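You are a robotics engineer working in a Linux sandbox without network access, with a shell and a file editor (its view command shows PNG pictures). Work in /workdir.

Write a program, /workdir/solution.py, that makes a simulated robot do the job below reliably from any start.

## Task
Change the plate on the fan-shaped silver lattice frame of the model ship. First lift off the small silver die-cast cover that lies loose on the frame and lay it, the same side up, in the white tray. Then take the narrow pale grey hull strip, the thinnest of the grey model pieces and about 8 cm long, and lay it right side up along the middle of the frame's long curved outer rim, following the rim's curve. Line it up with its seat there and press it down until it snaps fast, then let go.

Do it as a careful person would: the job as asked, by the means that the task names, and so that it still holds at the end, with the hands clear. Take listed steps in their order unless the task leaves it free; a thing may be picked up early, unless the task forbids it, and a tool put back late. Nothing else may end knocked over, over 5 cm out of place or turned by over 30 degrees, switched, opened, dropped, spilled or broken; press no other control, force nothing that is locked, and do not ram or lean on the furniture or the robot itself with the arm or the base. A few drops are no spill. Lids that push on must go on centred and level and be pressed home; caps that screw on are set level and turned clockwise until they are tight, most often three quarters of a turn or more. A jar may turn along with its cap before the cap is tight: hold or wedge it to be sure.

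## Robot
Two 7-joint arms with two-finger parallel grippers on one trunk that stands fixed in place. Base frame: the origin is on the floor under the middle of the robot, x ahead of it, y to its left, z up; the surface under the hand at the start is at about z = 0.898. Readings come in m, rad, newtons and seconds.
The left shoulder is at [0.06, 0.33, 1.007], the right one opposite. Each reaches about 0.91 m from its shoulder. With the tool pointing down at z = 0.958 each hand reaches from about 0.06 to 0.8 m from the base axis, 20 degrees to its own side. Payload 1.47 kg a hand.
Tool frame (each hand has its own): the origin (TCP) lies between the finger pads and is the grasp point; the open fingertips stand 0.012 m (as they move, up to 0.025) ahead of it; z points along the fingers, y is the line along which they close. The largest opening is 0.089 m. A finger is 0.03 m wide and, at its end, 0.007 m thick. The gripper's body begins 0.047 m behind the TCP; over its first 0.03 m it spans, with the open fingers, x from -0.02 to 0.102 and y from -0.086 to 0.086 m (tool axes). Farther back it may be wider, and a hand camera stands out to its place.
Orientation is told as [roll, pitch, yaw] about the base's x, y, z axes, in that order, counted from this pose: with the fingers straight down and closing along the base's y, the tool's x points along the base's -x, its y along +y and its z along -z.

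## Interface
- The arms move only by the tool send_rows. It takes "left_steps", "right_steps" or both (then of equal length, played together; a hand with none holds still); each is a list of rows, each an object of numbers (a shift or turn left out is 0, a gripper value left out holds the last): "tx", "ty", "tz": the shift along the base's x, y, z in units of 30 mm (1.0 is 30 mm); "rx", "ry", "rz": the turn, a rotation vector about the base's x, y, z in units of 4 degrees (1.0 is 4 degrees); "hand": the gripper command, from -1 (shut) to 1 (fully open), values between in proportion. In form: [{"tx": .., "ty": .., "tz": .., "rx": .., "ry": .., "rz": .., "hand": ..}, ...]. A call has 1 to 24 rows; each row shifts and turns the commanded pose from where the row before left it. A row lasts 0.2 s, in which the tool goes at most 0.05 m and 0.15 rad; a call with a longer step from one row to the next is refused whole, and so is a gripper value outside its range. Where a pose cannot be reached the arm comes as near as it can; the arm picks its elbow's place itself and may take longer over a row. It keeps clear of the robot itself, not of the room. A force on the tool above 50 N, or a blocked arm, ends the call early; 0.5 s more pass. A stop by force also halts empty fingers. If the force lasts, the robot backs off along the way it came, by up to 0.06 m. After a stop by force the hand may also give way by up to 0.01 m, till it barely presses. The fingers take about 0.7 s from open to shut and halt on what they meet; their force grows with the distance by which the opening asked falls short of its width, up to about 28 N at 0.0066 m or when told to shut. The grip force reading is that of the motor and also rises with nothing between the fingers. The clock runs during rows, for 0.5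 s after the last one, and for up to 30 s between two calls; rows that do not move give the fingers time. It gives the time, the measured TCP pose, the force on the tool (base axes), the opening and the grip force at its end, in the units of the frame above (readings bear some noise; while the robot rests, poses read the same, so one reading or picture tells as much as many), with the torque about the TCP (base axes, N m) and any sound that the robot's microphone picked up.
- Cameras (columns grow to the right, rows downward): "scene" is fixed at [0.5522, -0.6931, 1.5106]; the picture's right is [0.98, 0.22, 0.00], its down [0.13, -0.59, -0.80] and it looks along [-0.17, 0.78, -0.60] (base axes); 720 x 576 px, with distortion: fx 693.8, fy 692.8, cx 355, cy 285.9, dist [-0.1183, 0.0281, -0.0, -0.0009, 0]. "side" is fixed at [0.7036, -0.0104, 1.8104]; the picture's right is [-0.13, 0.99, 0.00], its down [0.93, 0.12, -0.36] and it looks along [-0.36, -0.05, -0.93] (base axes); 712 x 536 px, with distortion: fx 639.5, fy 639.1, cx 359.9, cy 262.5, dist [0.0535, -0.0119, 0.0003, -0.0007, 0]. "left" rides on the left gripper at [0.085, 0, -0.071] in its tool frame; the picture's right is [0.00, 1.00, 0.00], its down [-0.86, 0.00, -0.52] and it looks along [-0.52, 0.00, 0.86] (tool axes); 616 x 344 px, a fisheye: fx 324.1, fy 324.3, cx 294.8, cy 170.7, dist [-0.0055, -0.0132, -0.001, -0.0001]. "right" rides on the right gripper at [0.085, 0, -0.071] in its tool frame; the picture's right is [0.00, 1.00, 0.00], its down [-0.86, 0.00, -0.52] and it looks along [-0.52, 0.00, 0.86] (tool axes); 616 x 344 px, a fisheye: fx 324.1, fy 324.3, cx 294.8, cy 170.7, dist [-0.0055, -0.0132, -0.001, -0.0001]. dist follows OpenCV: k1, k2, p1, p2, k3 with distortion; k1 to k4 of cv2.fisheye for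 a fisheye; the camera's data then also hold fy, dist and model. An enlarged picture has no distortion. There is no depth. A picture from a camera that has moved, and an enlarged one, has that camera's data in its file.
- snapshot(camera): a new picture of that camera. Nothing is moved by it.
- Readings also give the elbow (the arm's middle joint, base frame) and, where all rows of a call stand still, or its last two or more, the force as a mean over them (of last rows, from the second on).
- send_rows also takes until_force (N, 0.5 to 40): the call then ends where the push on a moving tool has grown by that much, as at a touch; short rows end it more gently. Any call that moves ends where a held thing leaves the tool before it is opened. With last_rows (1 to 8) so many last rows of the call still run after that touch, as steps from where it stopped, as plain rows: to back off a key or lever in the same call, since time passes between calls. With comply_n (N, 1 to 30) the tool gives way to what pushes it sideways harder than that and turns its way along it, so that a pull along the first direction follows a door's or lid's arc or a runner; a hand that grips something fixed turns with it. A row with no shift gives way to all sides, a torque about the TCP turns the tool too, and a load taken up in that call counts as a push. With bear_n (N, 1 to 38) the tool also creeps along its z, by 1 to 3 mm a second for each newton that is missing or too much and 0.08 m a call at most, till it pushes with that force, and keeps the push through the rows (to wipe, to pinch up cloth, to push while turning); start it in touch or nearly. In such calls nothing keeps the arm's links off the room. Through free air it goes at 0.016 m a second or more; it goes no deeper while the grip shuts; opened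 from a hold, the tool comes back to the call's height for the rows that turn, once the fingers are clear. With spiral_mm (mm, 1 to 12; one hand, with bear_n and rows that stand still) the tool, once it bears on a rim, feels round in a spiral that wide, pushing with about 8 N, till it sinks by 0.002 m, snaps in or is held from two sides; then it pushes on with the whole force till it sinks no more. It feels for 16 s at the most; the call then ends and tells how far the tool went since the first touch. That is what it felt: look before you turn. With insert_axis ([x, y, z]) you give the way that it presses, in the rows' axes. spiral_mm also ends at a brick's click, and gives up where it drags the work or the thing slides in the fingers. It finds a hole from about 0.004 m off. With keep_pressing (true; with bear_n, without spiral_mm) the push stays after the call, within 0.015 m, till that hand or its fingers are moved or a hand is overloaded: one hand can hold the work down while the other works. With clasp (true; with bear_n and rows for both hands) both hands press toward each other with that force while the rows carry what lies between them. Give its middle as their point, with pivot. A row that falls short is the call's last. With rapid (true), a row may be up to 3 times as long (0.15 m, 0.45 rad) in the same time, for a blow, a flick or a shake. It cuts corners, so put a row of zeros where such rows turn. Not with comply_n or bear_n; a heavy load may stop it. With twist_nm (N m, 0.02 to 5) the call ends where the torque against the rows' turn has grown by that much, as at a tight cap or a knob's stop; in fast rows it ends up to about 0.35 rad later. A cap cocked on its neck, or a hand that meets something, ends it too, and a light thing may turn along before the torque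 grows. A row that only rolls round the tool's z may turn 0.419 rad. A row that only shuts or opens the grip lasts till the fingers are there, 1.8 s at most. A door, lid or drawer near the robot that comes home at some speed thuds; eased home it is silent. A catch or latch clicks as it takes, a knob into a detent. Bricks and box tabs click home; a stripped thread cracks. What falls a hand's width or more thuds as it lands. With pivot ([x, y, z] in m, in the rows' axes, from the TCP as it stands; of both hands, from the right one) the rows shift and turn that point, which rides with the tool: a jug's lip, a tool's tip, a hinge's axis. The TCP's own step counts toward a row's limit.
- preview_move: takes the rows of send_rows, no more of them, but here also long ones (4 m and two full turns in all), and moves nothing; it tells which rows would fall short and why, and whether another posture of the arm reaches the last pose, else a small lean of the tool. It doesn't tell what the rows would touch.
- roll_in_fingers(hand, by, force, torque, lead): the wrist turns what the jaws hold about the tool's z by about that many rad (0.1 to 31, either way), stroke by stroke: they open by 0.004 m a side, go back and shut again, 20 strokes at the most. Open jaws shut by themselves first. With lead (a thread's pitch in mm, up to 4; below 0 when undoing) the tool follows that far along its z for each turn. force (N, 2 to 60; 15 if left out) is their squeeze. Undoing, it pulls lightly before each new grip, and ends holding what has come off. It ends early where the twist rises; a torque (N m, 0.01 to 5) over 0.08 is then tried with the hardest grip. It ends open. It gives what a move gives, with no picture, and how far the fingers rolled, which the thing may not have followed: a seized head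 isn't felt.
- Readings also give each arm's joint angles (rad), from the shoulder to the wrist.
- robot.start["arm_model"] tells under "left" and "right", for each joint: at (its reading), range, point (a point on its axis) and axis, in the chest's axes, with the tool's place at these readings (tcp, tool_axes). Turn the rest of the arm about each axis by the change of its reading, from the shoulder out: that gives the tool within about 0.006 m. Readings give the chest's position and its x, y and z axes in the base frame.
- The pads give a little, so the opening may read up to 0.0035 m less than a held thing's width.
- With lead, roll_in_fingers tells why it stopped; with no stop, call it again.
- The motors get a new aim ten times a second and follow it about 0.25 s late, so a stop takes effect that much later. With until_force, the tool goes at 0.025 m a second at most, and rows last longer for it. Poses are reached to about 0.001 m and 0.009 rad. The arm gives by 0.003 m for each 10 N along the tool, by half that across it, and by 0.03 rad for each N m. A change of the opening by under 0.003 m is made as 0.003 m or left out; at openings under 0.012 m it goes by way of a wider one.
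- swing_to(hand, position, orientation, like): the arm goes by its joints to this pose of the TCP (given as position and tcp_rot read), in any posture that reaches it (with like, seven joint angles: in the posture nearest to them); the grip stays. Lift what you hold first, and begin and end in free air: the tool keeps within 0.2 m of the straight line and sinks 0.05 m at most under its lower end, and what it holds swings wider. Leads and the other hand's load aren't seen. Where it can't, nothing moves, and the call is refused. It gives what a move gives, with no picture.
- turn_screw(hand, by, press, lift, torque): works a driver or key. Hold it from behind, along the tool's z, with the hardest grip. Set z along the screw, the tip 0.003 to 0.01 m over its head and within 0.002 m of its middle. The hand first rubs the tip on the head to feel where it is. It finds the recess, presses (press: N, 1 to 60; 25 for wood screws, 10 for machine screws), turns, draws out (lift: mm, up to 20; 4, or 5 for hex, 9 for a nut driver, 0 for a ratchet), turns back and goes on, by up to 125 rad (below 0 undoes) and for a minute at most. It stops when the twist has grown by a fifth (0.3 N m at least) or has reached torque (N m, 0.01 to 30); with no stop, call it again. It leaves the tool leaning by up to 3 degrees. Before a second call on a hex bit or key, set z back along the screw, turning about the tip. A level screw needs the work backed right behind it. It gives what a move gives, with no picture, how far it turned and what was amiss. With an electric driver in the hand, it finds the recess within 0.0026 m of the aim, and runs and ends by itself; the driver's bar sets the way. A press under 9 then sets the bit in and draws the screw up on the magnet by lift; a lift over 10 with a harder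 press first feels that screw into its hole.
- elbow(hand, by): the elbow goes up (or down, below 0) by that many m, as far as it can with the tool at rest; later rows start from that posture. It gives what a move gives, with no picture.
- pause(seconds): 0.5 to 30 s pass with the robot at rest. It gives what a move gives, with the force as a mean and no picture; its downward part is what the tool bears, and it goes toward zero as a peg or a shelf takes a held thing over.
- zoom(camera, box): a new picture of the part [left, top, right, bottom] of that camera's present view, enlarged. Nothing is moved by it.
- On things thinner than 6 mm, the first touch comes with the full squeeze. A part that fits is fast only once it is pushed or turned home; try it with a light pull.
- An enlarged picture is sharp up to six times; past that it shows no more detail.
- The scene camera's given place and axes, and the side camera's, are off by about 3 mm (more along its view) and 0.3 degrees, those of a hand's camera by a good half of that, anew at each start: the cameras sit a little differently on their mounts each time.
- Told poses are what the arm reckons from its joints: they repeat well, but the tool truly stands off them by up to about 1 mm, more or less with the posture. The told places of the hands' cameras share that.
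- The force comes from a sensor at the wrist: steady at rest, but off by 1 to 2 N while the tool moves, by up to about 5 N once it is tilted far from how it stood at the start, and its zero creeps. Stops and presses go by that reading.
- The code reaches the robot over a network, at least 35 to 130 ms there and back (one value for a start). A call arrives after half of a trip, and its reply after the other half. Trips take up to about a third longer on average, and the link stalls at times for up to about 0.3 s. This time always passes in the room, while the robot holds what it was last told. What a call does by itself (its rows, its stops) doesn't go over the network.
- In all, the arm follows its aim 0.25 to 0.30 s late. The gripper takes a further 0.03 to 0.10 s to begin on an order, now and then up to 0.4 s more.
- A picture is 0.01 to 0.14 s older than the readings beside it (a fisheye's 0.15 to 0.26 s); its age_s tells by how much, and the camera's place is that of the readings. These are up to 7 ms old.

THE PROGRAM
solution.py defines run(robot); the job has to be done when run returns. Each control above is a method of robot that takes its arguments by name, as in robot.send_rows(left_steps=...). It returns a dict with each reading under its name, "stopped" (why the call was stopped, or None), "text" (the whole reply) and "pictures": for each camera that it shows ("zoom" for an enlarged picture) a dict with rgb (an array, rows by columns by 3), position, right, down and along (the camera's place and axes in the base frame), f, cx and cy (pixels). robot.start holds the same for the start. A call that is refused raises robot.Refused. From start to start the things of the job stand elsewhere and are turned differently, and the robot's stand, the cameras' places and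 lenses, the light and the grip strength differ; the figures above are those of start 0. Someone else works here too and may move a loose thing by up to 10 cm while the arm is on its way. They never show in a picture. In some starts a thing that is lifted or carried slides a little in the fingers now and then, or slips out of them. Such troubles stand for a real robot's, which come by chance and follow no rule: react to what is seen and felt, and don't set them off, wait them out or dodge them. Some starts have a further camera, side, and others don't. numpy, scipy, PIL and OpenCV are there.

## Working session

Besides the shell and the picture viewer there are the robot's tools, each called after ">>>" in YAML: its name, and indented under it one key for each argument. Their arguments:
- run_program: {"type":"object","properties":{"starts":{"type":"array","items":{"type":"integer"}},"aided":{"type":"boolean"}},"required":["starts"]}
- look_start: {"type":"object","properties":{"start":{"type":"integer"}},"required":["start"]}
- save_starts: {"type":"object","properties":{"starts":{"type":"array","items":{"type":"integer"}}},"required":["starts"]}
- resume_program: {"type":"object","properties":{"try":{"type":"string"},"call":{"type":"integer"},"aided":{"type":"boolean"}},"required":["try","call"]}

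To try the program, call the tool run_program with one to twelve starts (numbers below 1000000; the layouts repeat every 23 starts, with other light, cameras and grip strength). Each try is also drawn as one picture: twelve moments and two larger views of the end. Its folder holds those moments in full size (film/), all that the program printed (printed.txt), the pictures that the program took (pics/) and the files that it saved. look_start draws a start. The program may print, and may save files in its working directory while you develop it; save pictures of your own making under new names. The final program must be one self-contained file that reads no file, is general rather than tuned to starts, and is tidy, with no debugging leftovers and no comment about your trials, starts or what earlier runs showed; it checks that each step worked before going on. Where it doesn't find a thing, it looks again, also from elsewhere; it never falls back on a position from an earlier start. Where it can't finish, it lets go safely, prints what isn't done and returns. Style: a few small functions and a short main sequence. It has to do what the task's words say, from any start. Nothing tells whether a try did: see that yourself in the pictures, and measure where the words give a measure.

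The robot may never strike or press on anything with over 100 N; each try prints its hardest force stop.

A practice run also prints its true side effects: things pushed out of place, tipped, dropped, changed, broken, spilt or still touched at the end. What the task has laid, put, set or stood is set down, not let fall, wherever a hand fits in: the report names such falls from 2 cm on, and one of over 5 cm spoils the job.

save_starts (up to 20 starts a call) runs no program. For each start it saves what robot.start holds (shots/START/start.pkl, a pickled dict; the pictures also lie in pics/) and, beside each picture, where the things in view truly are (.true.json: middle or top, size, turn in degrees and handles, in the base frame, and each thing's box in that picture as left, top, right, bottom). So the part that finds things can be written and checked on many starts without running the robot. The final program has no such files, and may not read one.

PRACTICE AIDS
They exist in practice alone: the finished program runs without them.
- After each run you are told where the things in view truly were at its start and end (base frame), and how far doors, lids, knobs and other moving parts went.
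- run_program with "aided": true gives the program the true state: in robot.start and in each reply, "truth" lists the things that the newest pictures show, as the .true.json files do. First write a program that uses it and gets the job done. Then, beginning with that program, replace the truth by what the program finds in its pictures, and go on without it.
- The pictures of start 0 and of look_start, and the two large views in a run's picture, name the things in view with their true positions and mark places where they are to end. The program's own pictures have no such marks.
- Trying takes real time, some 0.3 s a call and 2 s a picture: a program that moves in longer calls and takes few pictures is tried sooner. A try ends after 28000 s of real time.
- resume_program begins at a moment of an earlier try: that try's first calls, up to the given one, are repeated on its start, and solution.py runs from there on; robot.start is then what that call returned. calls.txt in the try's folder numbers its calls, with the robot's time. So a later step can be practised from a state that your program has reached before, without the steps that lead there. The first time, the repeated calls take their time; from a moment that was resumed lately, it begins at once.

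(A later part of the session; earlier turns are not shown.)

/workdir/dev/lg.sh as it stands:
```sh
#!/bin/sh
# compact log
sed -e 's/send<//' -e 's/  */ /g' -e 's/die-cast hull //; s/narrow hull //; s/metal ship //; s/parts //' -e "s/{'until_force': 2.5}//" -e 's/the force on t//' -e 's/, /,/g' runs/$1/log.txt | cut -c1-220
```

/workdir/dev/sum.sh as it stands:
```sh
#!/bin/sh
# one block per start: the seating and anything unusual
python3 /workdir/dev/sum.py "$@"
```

```bash
cd /workdir; sh dev/sum.sh 070 | cut -c1-260; for s in 79 80 27 30 7 1 73; do python3 dev/rounds.py 070_start$s; done
```

```text
070_start1 calls 80 t 126.6 snap ['12'] in 5 grips ['25.2', '9.5'] fits ['0.65', '0.81', '0.97']
      cover:[0.721,-0.003,0.909],90.0,0 tray:[0.72,0.0],-90.0 frame:[0.482,-0.05,0.903],-90.0,0 strip:[0.568,-0.052,0.909],-90.0,0
070_start7 calls 99 t 133.2 snap ['12'] in 4 grips ['25.2', '24.8', '9.6'] fits ['0.68', '0.94', '1.00'] slips ['15:send<follow']
      cover:[0.624,-0.105,0.909],-92.0,0 tray:[0.62,-0.1],-90.0 frame:[0.287,-0.15,0.903],-90.0,0 strip:[0.373,-0.152,0.909],-90.0,0
070_start27 calls 129 t 187.5 snap ['12'] in 12 grips ['25.2', '25.2', '25.6', '9.5'] fits ['0.63', '0.99', '0.97'] slips ['15:send<follow']
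      cover:[0.664,-0.003,0.909],-92.0,0 tray:[0.67,0.0],-90.0 frame:[0.389,-0.16,0.903],-90.0,0 strip:[0.475,-0.162,0.909],-89.0,0
070_start30 calls 162 t 212.0 snap ['12'] in 11 grips ['25.2', '25.2', '24.8', '9.6'] fits ['0.55', '0.57', '0.96', '1.00'] slips ['14:send<follow', '34:send<follow']
      cover:[0.622,-0.091,0.909],88.0,0 tray:[0.62,-0.1],-90.0 frame:[0.287,-0.149,0.903],-89.0,0 strip:[0.373,-0.15,0.909],-89.0,0
070_start72 calls 207 t 333.2 snap ['12'] in 4 grips ['25.2', '9.5', '8.7', '9.2', '8.4', '9.2', '8.1', '9.5'] fits ['0.65', '0.96', '0.98'] slips ['54:send<follow', '101:send<follow']
      cover:[0.72,-0.049,0.909],89.0,0 tray:[0.72,-0.05],-90.0 frame:[0.478,-0.098,0.903],-90.0,0 strip:[0.564,-0.099,0.909],-89.0,0
     !       SHORT out of reach, approached as far as the arm can: row 5 (row 5: joint 3, 7 at its end (1 is at the shoulder); short by 0.015 m and 0.122 rad) right join [2.751, 0.578, -3.06, 2.03, 0.038, 1.
070_start73 calls 120 t 162.4 snap ['12'] in 4 grips ['25.2', '9.6', '9.6', '9.6'] fits ['0.62', '0.94', '0.99'] slips ['53:send<follow', '74:send<follow']
      cover:[0.666,-0.001,0.909],-92.0,0 tray:[0.67,0.0],-90.0 frame:[0.389,-0.16,0.903],-90.0,0 strip:[0.475,-0.162,0.909],-89.0,0
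070_start79 calls 1540 t 1720.2 snap [] in 0 grips ['24.8', '9.6'] fits [] slips ['53:send<follow'] heard ['566:thud']
      cover:[0.668,-0.004,0.909],-92.0,0 tray:[0.67,0.0],-90.0 frame:[0.427,-0.05,0.903],-90.0,0 strip:[0.308,0.502,0.974],-1.0,87
     ! Not done: snapping the strip onto the rim (it is not seen to sit fast in its seat).
070_start80 calls 70 t 110.6 snap ['12'] in 1 grips ['25.1', '9.7'] fits ['0.62', '0.90', '0.90']
      cover:[0.677,-0.054,0.909],89.0,0 tray:[0.67,-0.05],-90.0 frame:[0.39,-0.168,0.903],-90.0,0 strip:[0.476,-0.17,0.909],-90.0,0
070_start79 
51 L (399,198,1|-90,0) z-0 op9.6 LOST 5s thud Not done: snapping the strip onto the rim (it is not seen to sit fast in its seat). 
end (308,502,76|-1,87)
070_start80 
45 R (399,148,1|-90,0) z0 op9.7 12s snap 
end (476,-170,11|-90,0)
070_start27 LOST 
94 R (399,198,1|-90,0) z-0 op9.5 13s snap 
end (475,-162,11|-89,0)
070_start30 LOST LOST drag 
124 R (349,98,1|-90,0) z0 op9.6 13s snap 
end (373,-150,11|-89,0)
070_start7 LOST 
72 R (349,98,1|-90,0) z-0 op9.6 11s snap 
end (373,-152,11|-90,0)
070_start1 
50 L (449,198,1|-90,0) z-1 op9.5 13s snap 
end (568,-52,11|-90,0)
070_start73 
51 R (399,198,1|-90,0) z-0 op9.6 LOST 5s 
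72 R (410,94,1|-89,0) z-0 op9.6 LOST 4s 
93 R (447,39,1|-95,0) z-1 op9.6 11s snap 
end (475,-162,11|-89,0)
```

```bash
cd /workdir; sh dev/lg.sh 070_start79 | awk '/^ ?50 /{f=1} /^ ?11[0-9] /{f=0} f' | cut -c1-150 | head -150
```

```text
 50 83.6 L pick_strip n=1 p=[402.7,202.0,922.8] rot=[0.3,-0.2,90.0] F=[-1.2,0.8,3.0] op=23.6 g=0 
 51 84.6 L open n=1 p=[401.4,202.2,922.7] rot=[0.2,-0.1,90.0] F=[-0.1,0.2,0.8] op=9.6 g=19 
 TRUE strip ([0.402,0.198,0.899],-91.0,0)
 52 86.2 L follow n=5 p=[402.2,202.2,941.9] rot=[0.2,-0.1,90.0] F=[-0.4,-0.1,0.4] op=9.6 g=19 
 TRUE strip ([0.402,0.198,0.918],-91.0,0)
 53 88.6 L follow n=14 p=[449.9,42.7,942.1] rot=[0.3,-0.3,90.0] F=[-0.3,0.0,0.3] op=6.0 g=0 STOP the held thing left the tool; the commanded pose is n
 TRUE strip ([0.443,0.045,0.915],-85.0,156)
 54 89.7 L open n=1 p=[449.5,42.8,941.9] rot=[0.3,-0.3,90.0] F=[-0.2,0.2,0.1] op=15.1 g=0 
 TRUE strip ([0.438,0.045,0.915],-85.0,156)
 55 91.1 L follow n=4 p=[450.0,42.4,957.6] rot=[0.3,-0.3,90.0] F=[-0.2,-0.1,0.3] op=15.1 g=0 
 TRUE strip ([0.439,0.045,0.93],-85.0,156)
 56 91.9 L follow n=1 p=[449.4,42.8,982.7] rot=[0.3,-0.3,90.0] F=[-0.3,-0.1,0.0] op=15.1 g=0 
 TRUE strip ([0.439,0.045,0.955],-85.0,156)
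 57 93.3 L open n=1 p=[449.6,42.6,982.8] rot=[0.3,-0.3,90.0] F=[-0.1,0.2,0.0] op=88.3 g=0 
 TRUE strip ([0.402,0.045,0.968],-85.0,156)
 58 94.1 L follow n=1 p=[448.7,42.3,1018.3] rot=[0.0,0.1,90.0] F=[-0.4,0.3,0.0] op=88.3 g=0 
 TRUE strip ([0.401,0.045,1.004],-85.0,156)
 59 snapshot {'camera': 'scene'}
 find frame (529.3 -48.8 904.2 | 0.11 -0.23 0.49) 0.64 0.44
 60 snapshot {'camera': 'right'}
 TRUE strip ([0.402,0.045,1.003],-84.0,156)
 find frame (512.6 -52.7 904.6 | 0.01 -0.01 0.09) 0.83 0.58
 61 snapshot {'camera': 'left'}
 find frame (518.9 -49.3 907.2 | 0.06 -0.02 0.15) 0.52 0.33
 62 snapshot {'camera': 'side'}
 find frame (518.9 -49.3 910.3 | -0.03 0.06 0.01) 0.71 0.60
 find strip (475.9 -53.1 900.6 | 0.01 0.04 -90.59) 0.70 0.57
 findg strip (476.1 -52.8 900.8 | 0.00 0.04 -90.69) 0.69 0.53
 find strip (506.7 4.4 901.3 | -0.03 -0.02 -169.96) 0.70 0.68
 find strip (514.5 -16.0 902.4 | 0.00 0.01 -174.79) 0.61 0.48
 find strip (448.1 6.4 901.1 | 0.00 -0.01 -76.08) 0.61 0.59
 findg strip (463.8 -50.7 901.1 | -0.00 -0.00 -91.25) 0.71 0.64
 63 zoom {'camera': 'side','box': [288,298,357,332]}
 findZ strip (466.4 -109.6 901.3 | 0.37 -0.53 74.07) 0.61 0.52
 findZ UPT (460.4 -108.2 900.4 | -0.10 -1.32 75.89) 0.57 0.49
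 findZg strip (456.3 -107.0 901.3 | 0.29 0.66 74.06) 0.60 0.53
 findZg UPT (460.7 -108.3 900.5 | -0.13 -0.49 75.94) 0.59 0.51
 64 zoom {'camera': 'scene','box': [225,329,318,375]}
 findZ strip (478.5 -52.1 901.1 | -4.04 13.21 -94.15) 0.55 0.48
 findZ UPT (474.5 -52.6 900.5 | -5.48 13.50 -94.02) 0.54 0.50
 findZg strip (475.2 -52.2 900.8 | 3.60 15.69 -87.02) 0.53 0.52
 findZg UPT (474.7 -52.5 900.4 | -6.35 15.71 -95.16) 0.53 0.51
 65 zoom {'camera': 'side','box': [320,288,389,323]}
 findZ strip (438.9 -48.2 901.2 | 0.16 0.18 89.11) 0.58 0.54
 findZ UPT (436.7 -48.1 900.5 | 0.05 0.02 90.69) 0.49 0.48
 findZg strip (442.6 -48.2 901.3 | 0.04 0.14 89.03) 0.61 0.41
 findZg UPT (438.0 -48.2 900.5 | 0.06 0.08 90.72) 0.56 0.42
 66 zoom {'camera': 'side','box': [286,284,355,318]}
 findZ strip (447.0 -103.8 900.6 | -0.20 -34.26 74.80) 0.58 0.52
 findZ UPT (444.9 -105.9 899.9 | -0.10 34.29 -104.44) 0.49 0.48
 findZg strip (447.1 -48.3 901.1 | -0.27 0.31 89.08) 0.44 0.39
 findZg UPT (448.5 -49.1 900.5 | 0.60 0.18 -89.07) 0.44 0.41
 67 zoom {'camera': 'scene','box': [284,317,376,363]}
 TRUE strip ([0.401,0.045,1.003],-84.0,156)
 findZ strip (391.4 30.2 900.4 | -5.51 24.62 -63.22) 0.46 0.42
 findZ UPT (402.8 36.7 899.6 | -6.61 24.73 -62.35) 0.46 0.42
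 findZg strip (388.1 31.5 900.4 | 5.08 -32.36 116.34) 0.46 0.42
 findZg UPT (386.8 30.6 899.7 | 0.53 -32.80 120.73) 0.45 0.42
 68 zoom {'camera': 'scene','box': [314,321,406,367]}
 findZ strip (389.7 29.1 900.3 | -5.36 24.50 -63.05) 0.45 0.44
 findZ UPT (392.3 -14.3 900.6 | -11.24 19.50 -82.55) 0.47 0.45
 findZg strip (385.9 30.2 900.4 | 0.31 -32.47 119.46) 0.46 0.45
 findZg UPT (388.6 -15.4 899.9 | -2.61 23.10 -76.52) 0.46 0.45
 find strip (475.9 -53.1 900.6 | 0.01 0.04 -90.59) 0.71 0.66
 findg strip (476.1 -52.8 900.8 | 0.00 0.04 -90.69) 0.69 0.61
 find strip (506.7 4.4 901.3 | -0.03 -0.02 -169.96) 0.70 0.60
 findg strip (621.1 331.0 901.6 | 0.01 0.00 157.05) 0.78 0.63
 find strip (514.6 -16.0 902.3 | 0.00 0.01 -174.77) 0.59 0.48
 findg strip (707.8 92.4 901.1 | -0.00 0.00 89.62) 0.41 0.40
 find strip (265.5 308.5 901.2 | 0.00 -0.01 -1.18) 0.78 0.75
 findg strip (860.0 235.8 901.4 | -0.00 -0.00 -144.44) 0.77 0.71
 69 zoom {'camera': 'right','box': [572,221,616,242]}
 findZ strip (632.3 361.4 901.6 | -4.10 -0.16 155.75) 0.43 0.31
 findZ UPT (611.5 318.1 900.5 | -9.27 -4.74 154.01) 0.30 0.27
 findZg strip (654.7 271.5 901.2 | 2.27 8.47 89.21) 0.32 0.25
 findZg UPT (659.8 269.8 900.9 | 5.25 -9.16 -106.73) 0.26 0.22
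 70 zoom {'camera': 'side','box': [510,487,579,521]}
 findZ strip (862.9 232.4 901.5 | -0.31 1.66 -143.56) 0.36 0.28
 findZ UPT (861.8 234.0 900.7 | -2.52 0.65 -141.49) 0.36 0.28
 findZg strip (863.0 239.3 902.5 | 3.38 -6.29 36.76) 0.46 0.43
 findZg UPT (864.1 238.4 901.3 | -0.96 -6.87 38.40) 0.39 0.25
 71 zoom {'camera': 'side','box': [288,298,357,332]}
 findZ strip (466.8 -109.7 901.3 | 0.35 -0.55 74.08) 0.59 0.52
 findZ UPT (460.4 -108.1 900.4 | -0.13 -1.25 75.90) 0.57 0.49
 findZg strip (456.9 -107.2 901.5 | 2.94 0.05 73.78) 0.63 0.51
 findZg UPT (460.8 -108.3 900.5 | -0.15 -0.42 75.96) 0.58 0.47
 72 zoom {'camera': 'scene','box': [225,329,318,375]}
 findZ strip (478.5 -52.1 901.1 | -3.97 13.06 -94.08) 0.55 0.48
 findZ UPT (474.4 -52.6 900.4 | -5.23 13.60 -93.80) 0.53 0.49
 findZg strip (474.8 -52.2 900.9 | 4.35 15.84 -86.22) 0.55 0.53
 findZg UPT (474.8 -52.4 900.6 | -7.17 15.67 -95.95) 0.57 0.48
 73 zoom {'camera': 'right','box': [554,257,598,279]}
 findZ strip (723.8 210.3 901.4 | 4.06 2.07 32.12) 0.41 0.38
 findZ UPT (723.7 215.9 900.4 | -5.67 2.52 12.62) 0.45 0.30
 findZg strip (722.8 214.4 901.2 | -0.78 1.13 20.79) 0.51 0.21
 findZg UPT (724.3 213.9 900.6 | -3.25 1.42 17.26) 0.45 0.21
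 74 zoom {'camera': 'scene','box': [203,306,292,351]}
 findZ strip (472.6 -52.1 901.1 | -3.05 13.92 -93.17) 0.57 0.49
 findZ UPT (472.5 -52.7 900.4 | -4.67 14.28 -93.38) 0.64 0.46
 findZg strip (472.9 -52.0 901.1 | -3.39 16.27 -93.68) 0.60 0.49
 findZg UPT (472.6 -52.5 900.4 | -5.47 16.30 -94.43) 0.66 0.48
 75 113.4 L follow n=12 p=[330.6,450.8,1166.7] rot=[-0.1,0.1,-0.2] F=[-0.1,0.1,0.3] op=88.3 g=0 
 TRUE strip ([0.333,0.498,1.152],-174.0,156)
 76 swing_to left
 TRUE strip ([0.332,0.498,1.153],-174.0,156)
 77 snapshot {'camera': 'scene'}
 find strip (430.4 -50.3 900.9 | 0.01 -0.03 89.40) 0.59 0.58
 findg strip (418.4 -49.8 900.7 | -0.00 -0.04 89.23) 0.70 0.66
 78 snapshot {'camera': 'right'}
 find strip (489.6 69.5 901.1 | 0.01 0.02 21.34) 0.78 0.70
 79 snapshot {'camera': 'left'}
 find strip (447.9 64.0 901.2 | 0.00 -0.01 118.93) 0.73 0.72
 findg strip (350.8 8.8 901.2 | 0.00 -0.01 119.87) 0.73 0.63
 80 snapshot {'camera': 'side'}
 find strip (442.2 71.8 901.1 | 0.00 0.01 118.96) 0.68 0.66
 findg strip (490.0 63.1 901.0 | 0.00 0.01 -157.34) 0.63 0.49
 81 zoom {'camera': 'left','box': [0,97,70,133]}
 findZ strip (387.6 -17.1 901.3 | 1.31 -5.51 102.16) 0.53 0.50
 findZ UPT (391.9 -16.8 900.8 | -0.75 -5.07 106.74) 0.54 0.52
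 findZg strip (385.6 -17.8 901.3 | 1.34 -6.22 102.15) 0.56 0.50
 findZg UPT (389.1 -17.9 900.6 | -1.58 -5.92 108.05) 0.59 0.55
 82 118.1 L open n=1 p=[330.0,449.9,1167.8] rot=[0.1,0.1,0.0] F=[-0.6,0.2,0.4] op=24.4 g=0 
 TRUE strip ([0.332,0.466,1.141],-174.0,156)
 83 121.3 L follow n=13 p=[388.8,-17.8,956.3] rot=[0.1,-0.1,18.1] F=[-0.3,0.4,0.8] op=24.4 g=0 
 TRUE strip ([0.386,-0.002,0.929],-156.0,156)
 84 snapshot {'camera': 'left'}
 TRUE strip ([0.385,-0.002,0.928],-156.0,156)
 85 zoom {'camera': 'left','box': [162,120,422,250]}
 findZ strip (367.9 25.6 898.1 | 3.00 -15.89 -62.08) 0.45 0.38
 findZ UPT (365.3 28.2 897.1 | -2.67 15.85 119.43) 0.46 0.42
 findZg strip (396.0 0.1 902.8 | -2.77 2.48 -75.91) 0.35 0.30
 findZg UPT (394.9 4.6 901.9 | 2.48 -0.59 110.06) 0.38 0.28
 86 122.8 L follow n=1 p=[388.4,-17.9,967.2] rot=[0.0,-0.1,18.0] F=[-0.6,0.1,0.1] op=24.4 g=0 
 TRUE strip ([0.385,-0.002,0.94],-156.0,156)
 87 123.8 L follow n=2 p=[388.9,-18.1,1008.6] rot=[0.0,-0.1,18.0] F=[-0.2,0.1,0.0] op=24.4 g=0 
 TRUE strip ([0.386,-0.002,0.981],-156.0,156)
 88 snapshot {'camera': 'left'}
 89 zoom {'camera': 'left','box': [192,85,395,186]}
 findZ strip (362.9 25.6 898.3 | -1.38 19.85 118.78) 0.43 0.42
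 findZ UPT (364.0 26.4 897.5 | -2.26 19.39 119.75) 0.42 0.42
 findZg strip (422.7 18.2 901.4 | -0.62 -0.06 105.52) 0.32 0.22
 findZg UPT (415.4 16.2 901.2 | 3.58 -1.21 105.48) 0.30 0.21
 90 125.4 L open n=1 p=[389.0,-18.2,1008.6] rot=[0.0,-0.1,18.0] F=[-0.3,0.0,0.1] op=33.6 g=0 
 TRUE strip ([0.385,0.002,0.982],-156.0,156)
 91 126.6 L follow n=3 p=[388.9,-18.1,1023.9] rot=[0.0,-0.1,18.0] F=[-0.5,0.0,0.2] op=33.6 g=0 
 TRUE strip ([0.385,0.002,0.997],-156.0,156)
 92 127.8 L open n=1 p=[388.9,-18.2,1023.7] rot=[0.0,-0.1,18.0] F=[-0.4,0.2,0.1] op=88.8 g=0 
 TRUE strip ([0.376,0.028,1.009],-156.0,156)
 93 128.6 L follow n=1 p=[389.2,-18.3,1018.3] rot=[0.0,-0.1,18.0] F=[-0.1,0.2,0.3] op=88.8 g=0 
 TRUE strip ([0.376,0.028,1.004],-156.0,156)
```

```bash
cd /workdir; sh dev/lg.sh 070_start79 | grep -B1 'TRUE strip' | cut -c1-150 | tail -40; ls runs/070_start79/pics | sed -n 8,40p | tr '\n' ' '
```

```text
489 snapshot {'camera': 'scene'}
 TRUE strip ([0.403,0.097,1.104],-174.0,156)
--
490 snapshot {'camera': 'right'}
 TRUE strip ([0.403,0.097,1.103],-174.0,156)
--
505 643.7 L follow n=11 p=[330.0,450.5,1167.3] rot=[-0.1,0.0,-0.1] F=[-0.2,0.3,0.1] op=88.8 g=0 
 TRUE strip ([0.332,0.499,1.153],-174.0,156)
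506 swing_to left
 TRUE strip ([0.332,0.498,1.153],-174.0,156)
--
520 661.5 L open n=1 p=[329.9,450.1,1167.7] rot=[0.0,0.0,-0.1] F=[-0.3,0.1,0.5] op=24.0 g=0 
 TRUE strip ([0.332,0.465,1.14],-174.0,156)
521 665.7 L follow n=14 p=[408.4,-52.7,956.9] rot=[0.1,-0.2,-3.0] F=[-0.4,-0.1,0.1] op=24.0 g=0 
 TRUE strip ([0.412,-0.037,0.929],-177.0,157)
--
524 668.0 L follow n=1 p=[409.0,-52.6,967.3] rot=[0.1,-0.2,-3.0] F=[-0.3,0.3,0.0] op=24.0 g=0 
 TRUE strip ([0.412,-0.037,0.94],-177.0,157)
525 669.1 L follow n=2 p=[407.9,-52.9,1008.2] rot=[-0.2,0.2,-3.0] F=[-0.4,0.3,0.2] op=24.0 g=0 
 TRUE strip ([0.411,-0.038,0.981],-177.0,156)
--
527 zoom {'camera': 'left','box': [193,88,395,189]}
 TRUE strip ([0.411,-0.038,0.98],-177.0,156)
--
528 671.0 L open n=1 p=[408.0,-52.9,1007.9] rot=[-0.1,0.2,-2.8] F=[-0.2,0.0,0.1] op=32.9 g=0 
 TRUE strip ([0.411,-0.033,0.981],-177.0,156)
529 672.2 L follow n=3 p=[407.8,-52.7,1023.4] rot=[-0.1,0.2,-2.8] F=[-0.1,0.2,0.1] op=32.9 g=0 
 TRUE strip ([0.411,-0.033,0.996],-177.0,156)
530 673.4 L open n=1 p=[407.8,-52.8,1023.3] rot=[-0.1,0.2,-2.8] F=[-0.4,0.3,-0.1] op=88.3 g=0 
 TRUE strip ([0.412,-0.005,1.008],-177.0,156)
531 674.2 L follow n=1 p=[408.2,-52.9,1017.7] rot=[-0.1,0.2,-2.7] F=[-0.3,0.1,0.0] op=88.3 g=0 
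 TRUE strip ([0.412,-0.005,1.003],-177.0,156)
--
548 701.7 L follow n=14 p=[329.8,449.3,1167.7] rot=[0.0,0.1,-0.1] F=[0.1,-0.1,0.4] op=88.3 g=0 
 TRUE strip ([0.332,0.497,1.153],-174.0,156)
549 swing_to left
 TRUE strip ([0.332,0.498,1.153],-174.0,157)
--
565 zoom {'camera': 'scene','box': [224,332,317,378]}
 TRUE strip ([0.308,0.502,0.974],-1.0,87)
000_side.png 007_left.json 007_left.png 010_left.json 010_left.png 022_left.json 022_left.png 033_scene.json 033_scene.png 034_right.json 034_right.png 035_left.json 035_left.png 036_side.json 036_side.png 040_scene.json 040_scene.png 041_right.json 041_right.png 042_left.json 042_left.png 043_side.json 043_side.png 047_left.json 047_left.png 048_scene.json 048_scene.png 049_right.json 049_right.png 050_side.json 050_side.png 051_zoom.json 051_zoom.png 
```

```bash
cd /workdir && ls && cat src/c_task.py
```

```text
__pycache__
build.sh
dev
m0.png
m1.png
mont.py
pics
runs
shots
solution.py
src
src_v1
src_v2
src_v3
src_v4
src_v5
start0
summ.py
t.py


# ---------------------------------------------------------------- the cover

def spot_cover(bench, arm, tray, place, height, aside=(0, 0)):
    """Looks down on a place from this height. Returns the cover's pose near it, or None."""
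    arm.hover(shifted(*aside) @ place, height)
    return find_cover(bench.look(arm.side), bench.confirm(arm.side, TRAY, tray)[0], place)


def locate_cover(bench, arm, tray, place):
    """Looks for the cover from over a place and, failing that, from round about it."""
    arm.rise(TABLE_Z + 0.085)
    arm.open(FULL_OPENING)
    for aside in ((0, 0), (0.08, 0), (-0.08, 0), (0, 0.08), (0, -0.08)):
        cover = spot_cover(bench, arm, tray, place, 0.16, aside)
        if cover is not None:
            return cover
    raise Unfinished("the cover is nowhere to be seen")


def lies_in_tray(cover, tray):
    ends = np.array([(cover @ shifted(y=end))[:3, 3] for end in (-40 * MM, 40 * MM)])
    return inside_tray(tray, ends).min() > 6 * MM


def pick_cover(bench, arm, tray, cover):
    """Checks the cover's place from close by and grips it by its long sides, over the frame's bars if that will do.

    If it lies on the table so near the frame that a finger can't get down, it is drawn away for the next attempt.
    """
    arm.open(42 * MM)
    cover = spot_cover(bench, arm, tray, arm.grip_pose(cover), 0.09)
    if cover is None:
        raise Missed
    hand = arm.leaning(at_height(arm.grip_pose(cover), TABLE_Z + TRAY.height + FINGER_LENGTH + 4 * MM))
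    arm.move(at_height(hand, hand[2, 3] + 20 * MM))
    for floor in (FRAME.height, -10 * MM):
        arm.touch_down(hand, tips_z=TABLE_Z + floor)
        arm.rise(arm.z + 3.5 * MM)
        if arm.grip(COVER_WIDTH, 7 * MM):
            return
        arm.open(42 * MM)
    if FRAME.height < arm.tips[2] - TABLE_Z < TRAY.height:
        arm.drag(cover, (tray - cover)[:3, 3])
    raise Missed


def lay_in_tray(bench, arm, tray):
    """Carries the cover low up to the tray, takes it over the wall end first and sets it on the floor.

    If the tray has gone meanwhile, it puts the cover back.
    """
    low, high, way = arm.z + 14 * MM, max(arm.z + 25 * MM, OVER_TRAY_Z), (arm.pose - tray)[:3, 3]
    clear = (TRAY.polygons[0].max(axis=0) + 54 * MM) / np.abs(way[:2] @ tray[:2, :2])
    end_first = arm.grip_pose(tray if clear.argmin() else tray @ QUARTER_TURN)
    if clear.min() < 1:
        arm.rise(low, 7 * MM)
        arm.move(arm.leaning(at_height(shifted(*way * clear.min()) @ end_first, low)), 20 * MM)
    arm.rise(high, 8 * MM)
    arm.move(arm.leaning(at_height(end_first, high)), 25 * MM)
    tray, there = bench.confirm(arm.side, TRAY, tray)
    if not there:
        return arm.set_down(arm.taken_at)
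    arm.touch_down(arm.leaning(at_height(arm.grip_pose(tray), high)), 40 * MM)
    arm.let_go()


def move_cover(bench):
    place = bench.locate(FRAME) @ shifted(x=-0.07)
    for _ in range(12):
        tray = bench.locate(TRAY)
        arm = bench.nearer_arm(place, tray)
        cover = locate_cover(bench, arm, tray, arm.grip_pose(place))
        if lies_in_tray(cover, tray):
            return
        try:
            pick_cover(bench, arm, tray, cover)
            lay_in_tray(bench, arm, tray)
        except Missed:
            arm.let_go()
        place = arm.pose @ QUARTER_TURN
    raise Unfinished("it kept getting away from the fingers")


# ---------------------------------------------------------------- the strip

def spot_strip(bench, camera, place, reach, margin=0.0):
    """Takes a closer look round a place. Returns the strip's pose and outline within reach of it, or None."""
    for view, needed in strip_views(bench.zoom(camera, place)):
        found, score = best(((level(pose), shape), score) for shape in (STRIP, UPTURNED)
                            for pose, score in candidates(view, shape, place[:2, 3], 0.075, tilt=0.1)
                            if distance(pose, place) < reach)
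        if score > needed + margin:
            return found
    return None


def search_strip(bench, last):
    """Searches near the strip's last place, if any, and then, more strictly, everywhere. Returns its pose or None."""
    nearby = [] if last is None else [(last[:2, 3], 0.15, 0.0)]
    for centre, radius, margin in [*nearby, (WORK_CENTRE, WORK_RADIUS, 0.1)]:
        places = [(needed - score, place, camera) for camera in bench.cameras
                  for view, needed in strip_views(bench.look(camera))
                  for place, score in candidates(view, STRIP, centre, radius)]
        for _, place, camera in sorted(places, key=lambda entry: entry[0])[:6]:
            if found := spot_strip(bench, camera, place, 50 * MM, margin):
                return found[0]
    return None


def bars_from(strip, frame):
    """Points along the frame's edges, across and along the strip from its middle."""
    return (FRAME.points @ frame[:3, :3].T + frame[:3, 3] - (strip @ MIDDLE)[:3, 3]) @ strip[:3, :2]


def topple(arm, hand):
    """Brushes the fingertips sideways to this pose of the hand, so low that they fell a strip standing on its edge."""
    for aside, height in ((32, 25), (32, 6), (0, 6), (0, 60)):
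        arm.move(at_height(hand, TABLE_Z + FINGER_LENGTH) @ shifted(0, aside * MM, height * MM), 8 * MM)


def inspect_strip(bench, arm, strip, frame):
    """Checks the strip's place from close by. Returns its pose, its outline and the bars round it."""
    hand = arm.grip_pose(strip, yaw_of(frame) - yaw_of(strip))
    arm.open(24 * MM)
    for height in (0.058, 0.11):
        arm.hover(hand, height)
        if found := spot_strip(bench, arm.side, strip, 25 * MM):
            return *found, bars_from(found[0], bench.confirm(arm.side, FRAME, frame)[0])
    if np.linalg.norm(bars_from(strip, frame), axis=1).min() > 55 * MM:
        topple(arm, hand)
    raise Missed


def free_spots(bars):
    """The places along the strip at which the fingers can reach the table."""
    return [along for along in GRIP_SPOTS if np.abs(bars - (0, along)).max(axis=1).min() > 19 * MM]


def pick_strip(arm, strip, bars, turn):
    """Grips the strip by its long edges, as deep as the fingers go: between the bars, or else at its raised end."""
    support = np.median([y for x, y in bars if abs(x) < 5 * MM and abs(y) < 37 * MM] or [0])
    raised = np.clip(support + np.copysign(12 * MM, support), -27 * MM, 27 * MM)
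    free = free_spots(bars)
    spot = strip @ MIDDLE @ shifted(y=min(free, key=abs, default=raised))
    if len(free) < len(GRIP_SPOTS):
        arm.open(19 * MM)
    arm.touch_down(at_height(arm.grip_pose(spot, turn), TABLE_Z + FINGER_LENGTH + 20 * MM))
    arm.send([{"tz": -0.6 * MM / 0.03}])
    if not arm.grip(STRIP_WIDTH, 3.7 * MM):
        raise Missed


def drag_strip(arm, strip, bars):
    """Draws the strip away from a bar that it lies along."""
    away = -np.sign(sum(x for x, y in bars if abs(x) < 20 * MM and abs(y) < 25 * MM) or 1)
    arm.drag(strip @ MIDDLE @ shifted(x=away * 4.5 * MM), away * strip[:3, 0])


def pitched(place, along, height, degrees):
    """The hand's pose, pitched with its camera up, with the fingers' lower corner so many mm along and over a place."""
    corner = at_height(place, TABLE_Z + height * MM) @ shifted(x=along * MM)
    return corner @ turned((0, np.radians(degrees), 0)) @ shifted(x=-15 * MM, z=FINGER_LENGTH)


def prop_on_spoke(arm, frame, side, held):
    """Props the upturned strip on the frame's outermost spoke on one side, its pointed end jutting out and up.

    Returns its place, with x pointing to that end.
    """
    between = frame @ shifted(x=-RADII[-1] * MM) @ turned((0, 0, side * np.radians(22.5))) @ shifted(x=180 * MM)
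    rest = level(between @ turned((0, 0, side * np.pi / 2)) @ shifted(x=14 * MM))
    arm.set_down(pose_at(rest[:3, 3], yaw_of(rest) - np.pi / 2 - yaw_of(held)))
    return rest


def turn_over(arm, rest, place):
    """Takes the resting strip deep between the fingers, swings it end over end and draws it flat at a place.

    Should it roll onto its edge on the way, the fingertips then brush it over.
    """
    arm.park()
    arm.open(20 * MM)
    arm.move(pitched(rest, 22, 60, 66))
    arm.move(pitched(rest, 22, 5, 66), 8 * MM)
    if not arm.grip(8.5 * MM, 3 * MM):
        raise Missed
    arm.move(pitched(rest, 22, 15, 66), 4 * MM)
    arm.move(pitched(place, 30, 15, 66), 20 * MM)
    swing = [(30, 15 - a / 7 + 64 * np.sin(np.radians(a)), 66 - a) for a in range(8, 113, 8)]
    draw = [*np.linspace(swing[-1], (-25, 24, -28), 9)[1:], (-27, 21, -28), (-30, 17, -28)]
    try:
        arm.follow([pitched(place, *way) for way in swing + draw])
        arm.let_go()
    except Missed:
        arm.let_go()
        topple(arm, place @ shifted(x=-15 * MM))


def sight_seat(bench, arm, frame, held):
    """Holds the strip over a dark cell beside its seat, and measures it and the seat's holes in one picture.

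    Returns the frame's pose and the hand's pose that puts the pegs over the holes, or None twice.
    """
    arm.rise(CARRY_Z, 4 * MM)
    for _ in range(4):
        view = level(frame @ shifted(x=-31 * MM) @ SEAT @ np.linalg.inv(held))
        arm.move(at_height(view, CARRY_Z), 20 * MM)
        seen, there = bench.confirm(arm.side, FRAME, frame)
        if there and distance(seen, frame) < 6 * MM:
            picture = bench.zoom(arm.side, arm.pose @ held)
            holes, holes_share = fit(picture, HOLES, level(seen) @ SEAT, 2 * MM, lift=2 * MM)
            over_holes = arm.z - arm.taken_at[2, 3] + STRIP.height - HOLES.height
            strip, strip_share = fit(picture, STRIP, at_height(arm.pose @ held, holes[2, 3] + over_holes), 6 * MM)
            if holes_share > 0.6 and strip_share > 0.4:
                return seen, level(holes @ np.linalg.inv(strip) @ arm.pose)
        frame = seen if there else bench.search(FRAME)
        if frame is None:
            break
    return None, None


def strip_on_seat(bench, arm, frame):
    """Whether the hand's camera shows the strip lying where its seat is."""
    frame, _ = fit(bench.look(arm.side), FRAME, frame, 12 * MM, lift=2 * MM, tilt=0.005)
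    seat = frame @ SEAT @ shifted(z=1.5 * MM)
    strip, share = fit(bench.zoom(arm.side, seat), STRIP, seat, 2 * MM)
    return share > 0.3 and distance(strip, seat) < 3 * MM


def work_in(arm):
    """Presses ever harder till it snaps, easing the work to and fro so that the pegs find the holes' middle."""
    touched, inward = arm.tips, (arm.shoulder - arm.pose[:3, 3])[:2] / arm.stretch(arm.pose)
    for force in (12, 18, 25, 32):
        for way in (inward, -inward):
            tx, ty = way * 1.2 * MM / 0.03
            for _ in range(force // 2):
                if arm.send([{"tx": tx, "ty": ty}, {}, {}], bear_n=force) or arm.snapped:
                    return
                if (arm.tips - touched)[:2] @ way > 1 * MM:
                    break


def press_home(arm, above):
    """Presses on the strip with the shut fingertips. Tells whether it was heard to snap."""
    arm.open(0)
    arm.touch_down(above, 15 * MM, TABLE_Z + 5 * MM)
    work_in(arm)
    arm.rise(TABLE_Z + 0.085)
    arm.open(24 * MM)
    return arm.snapped


def seat_strip(bench, arm, frame, held):
    """Lays the held strip with its pegs in their holes and presses it home. Tells whether it sits fast."""
    frame, goal = sight_seat(bench, arm, frame, held)
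    if goal is None:
        arm.set_down(arm.taken_at)
        return False
    above = at_height(goal, arm.taken_at[2, 3] + HOLES.height + 6 * MM)
    arm.touch_down(above, tips_z=TABLE_Z + 5 * MM)
    arm.let_go()
    return strip_on_seat(bench, arm, frame) and press_home(arm, above) and strip_on_seat(bench, arm, frame)


def mount_strip(bench):
    """Each round takes the strip as it lies: back from the frame to the table, over if upturned, else to its seat."""
    home, last, gripped = None, None, True
    for _ in range(40):
        frame = bench.locate(FRAME)
        strip = bench.locate(STRIP, lambda: search_strip(bench, last))
        home = strip if home is None else home
        arm = bench.nearer_arm(strip, frame, home)
        try:
            strip, shape, bars = inspect_strip(bench, arm, strip, frame)
            room = len(free_spots(bars)) / len(GRIP_SPOTS)
            if room == 0 and not gripped:
                drag_strip(arm, strip, bars)
                gripped, last = True, arm.pose
                continue
            gripped = False
            pick_strip(arm, strip, bars, yaw_of(frame) - yaw_of(strip))
            gripped, held = True, np.linalg.inv(arm.pose) @ strip
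            if room < 1 or arm.tips[2] > TABLE_Z + 2 * MM:
                arm.set_down(arm.grip_pose(home))
            elif shape is UPTURNED:
                side = np.sign((home - frame)[:3, 3] @ frame[:3, 1])
                rest = prop_on_spoke(arm, frame, side, held)
                arm = bench.nearer_arm(home)
                turn_over(arm, rest, pose_at(home[:3, 3], yaw_of(frame) + side * np.pi / 2))
            elif seat_strip(bench, arm, frame, held):
                return
        except Missed:
            arm.let_go()
            arm.open(FULL_OPENING)
            arm.hover(level(arm.pose), 0.12)
        if arm.snapped:
            break
        last = arm.pose
    raise Unfinished("it is not seen to sit fast in its seat")


def run(robot):
    bench = Bench(robot)
    steps = [(move_cover, "laying the cover in the tray"), (mount_strip, "snapping the strip onto the rim")]
    try:
        while steps:
            steps[0][0](bench)
            steps.pop(0)
    except (Unfinished, robot.Refused) as trouble:
        print(f"Not done: {' and '.join(name for _, name in steps)} ({trouble}).")
    for arm in bench.arms:
        arm.park()
```

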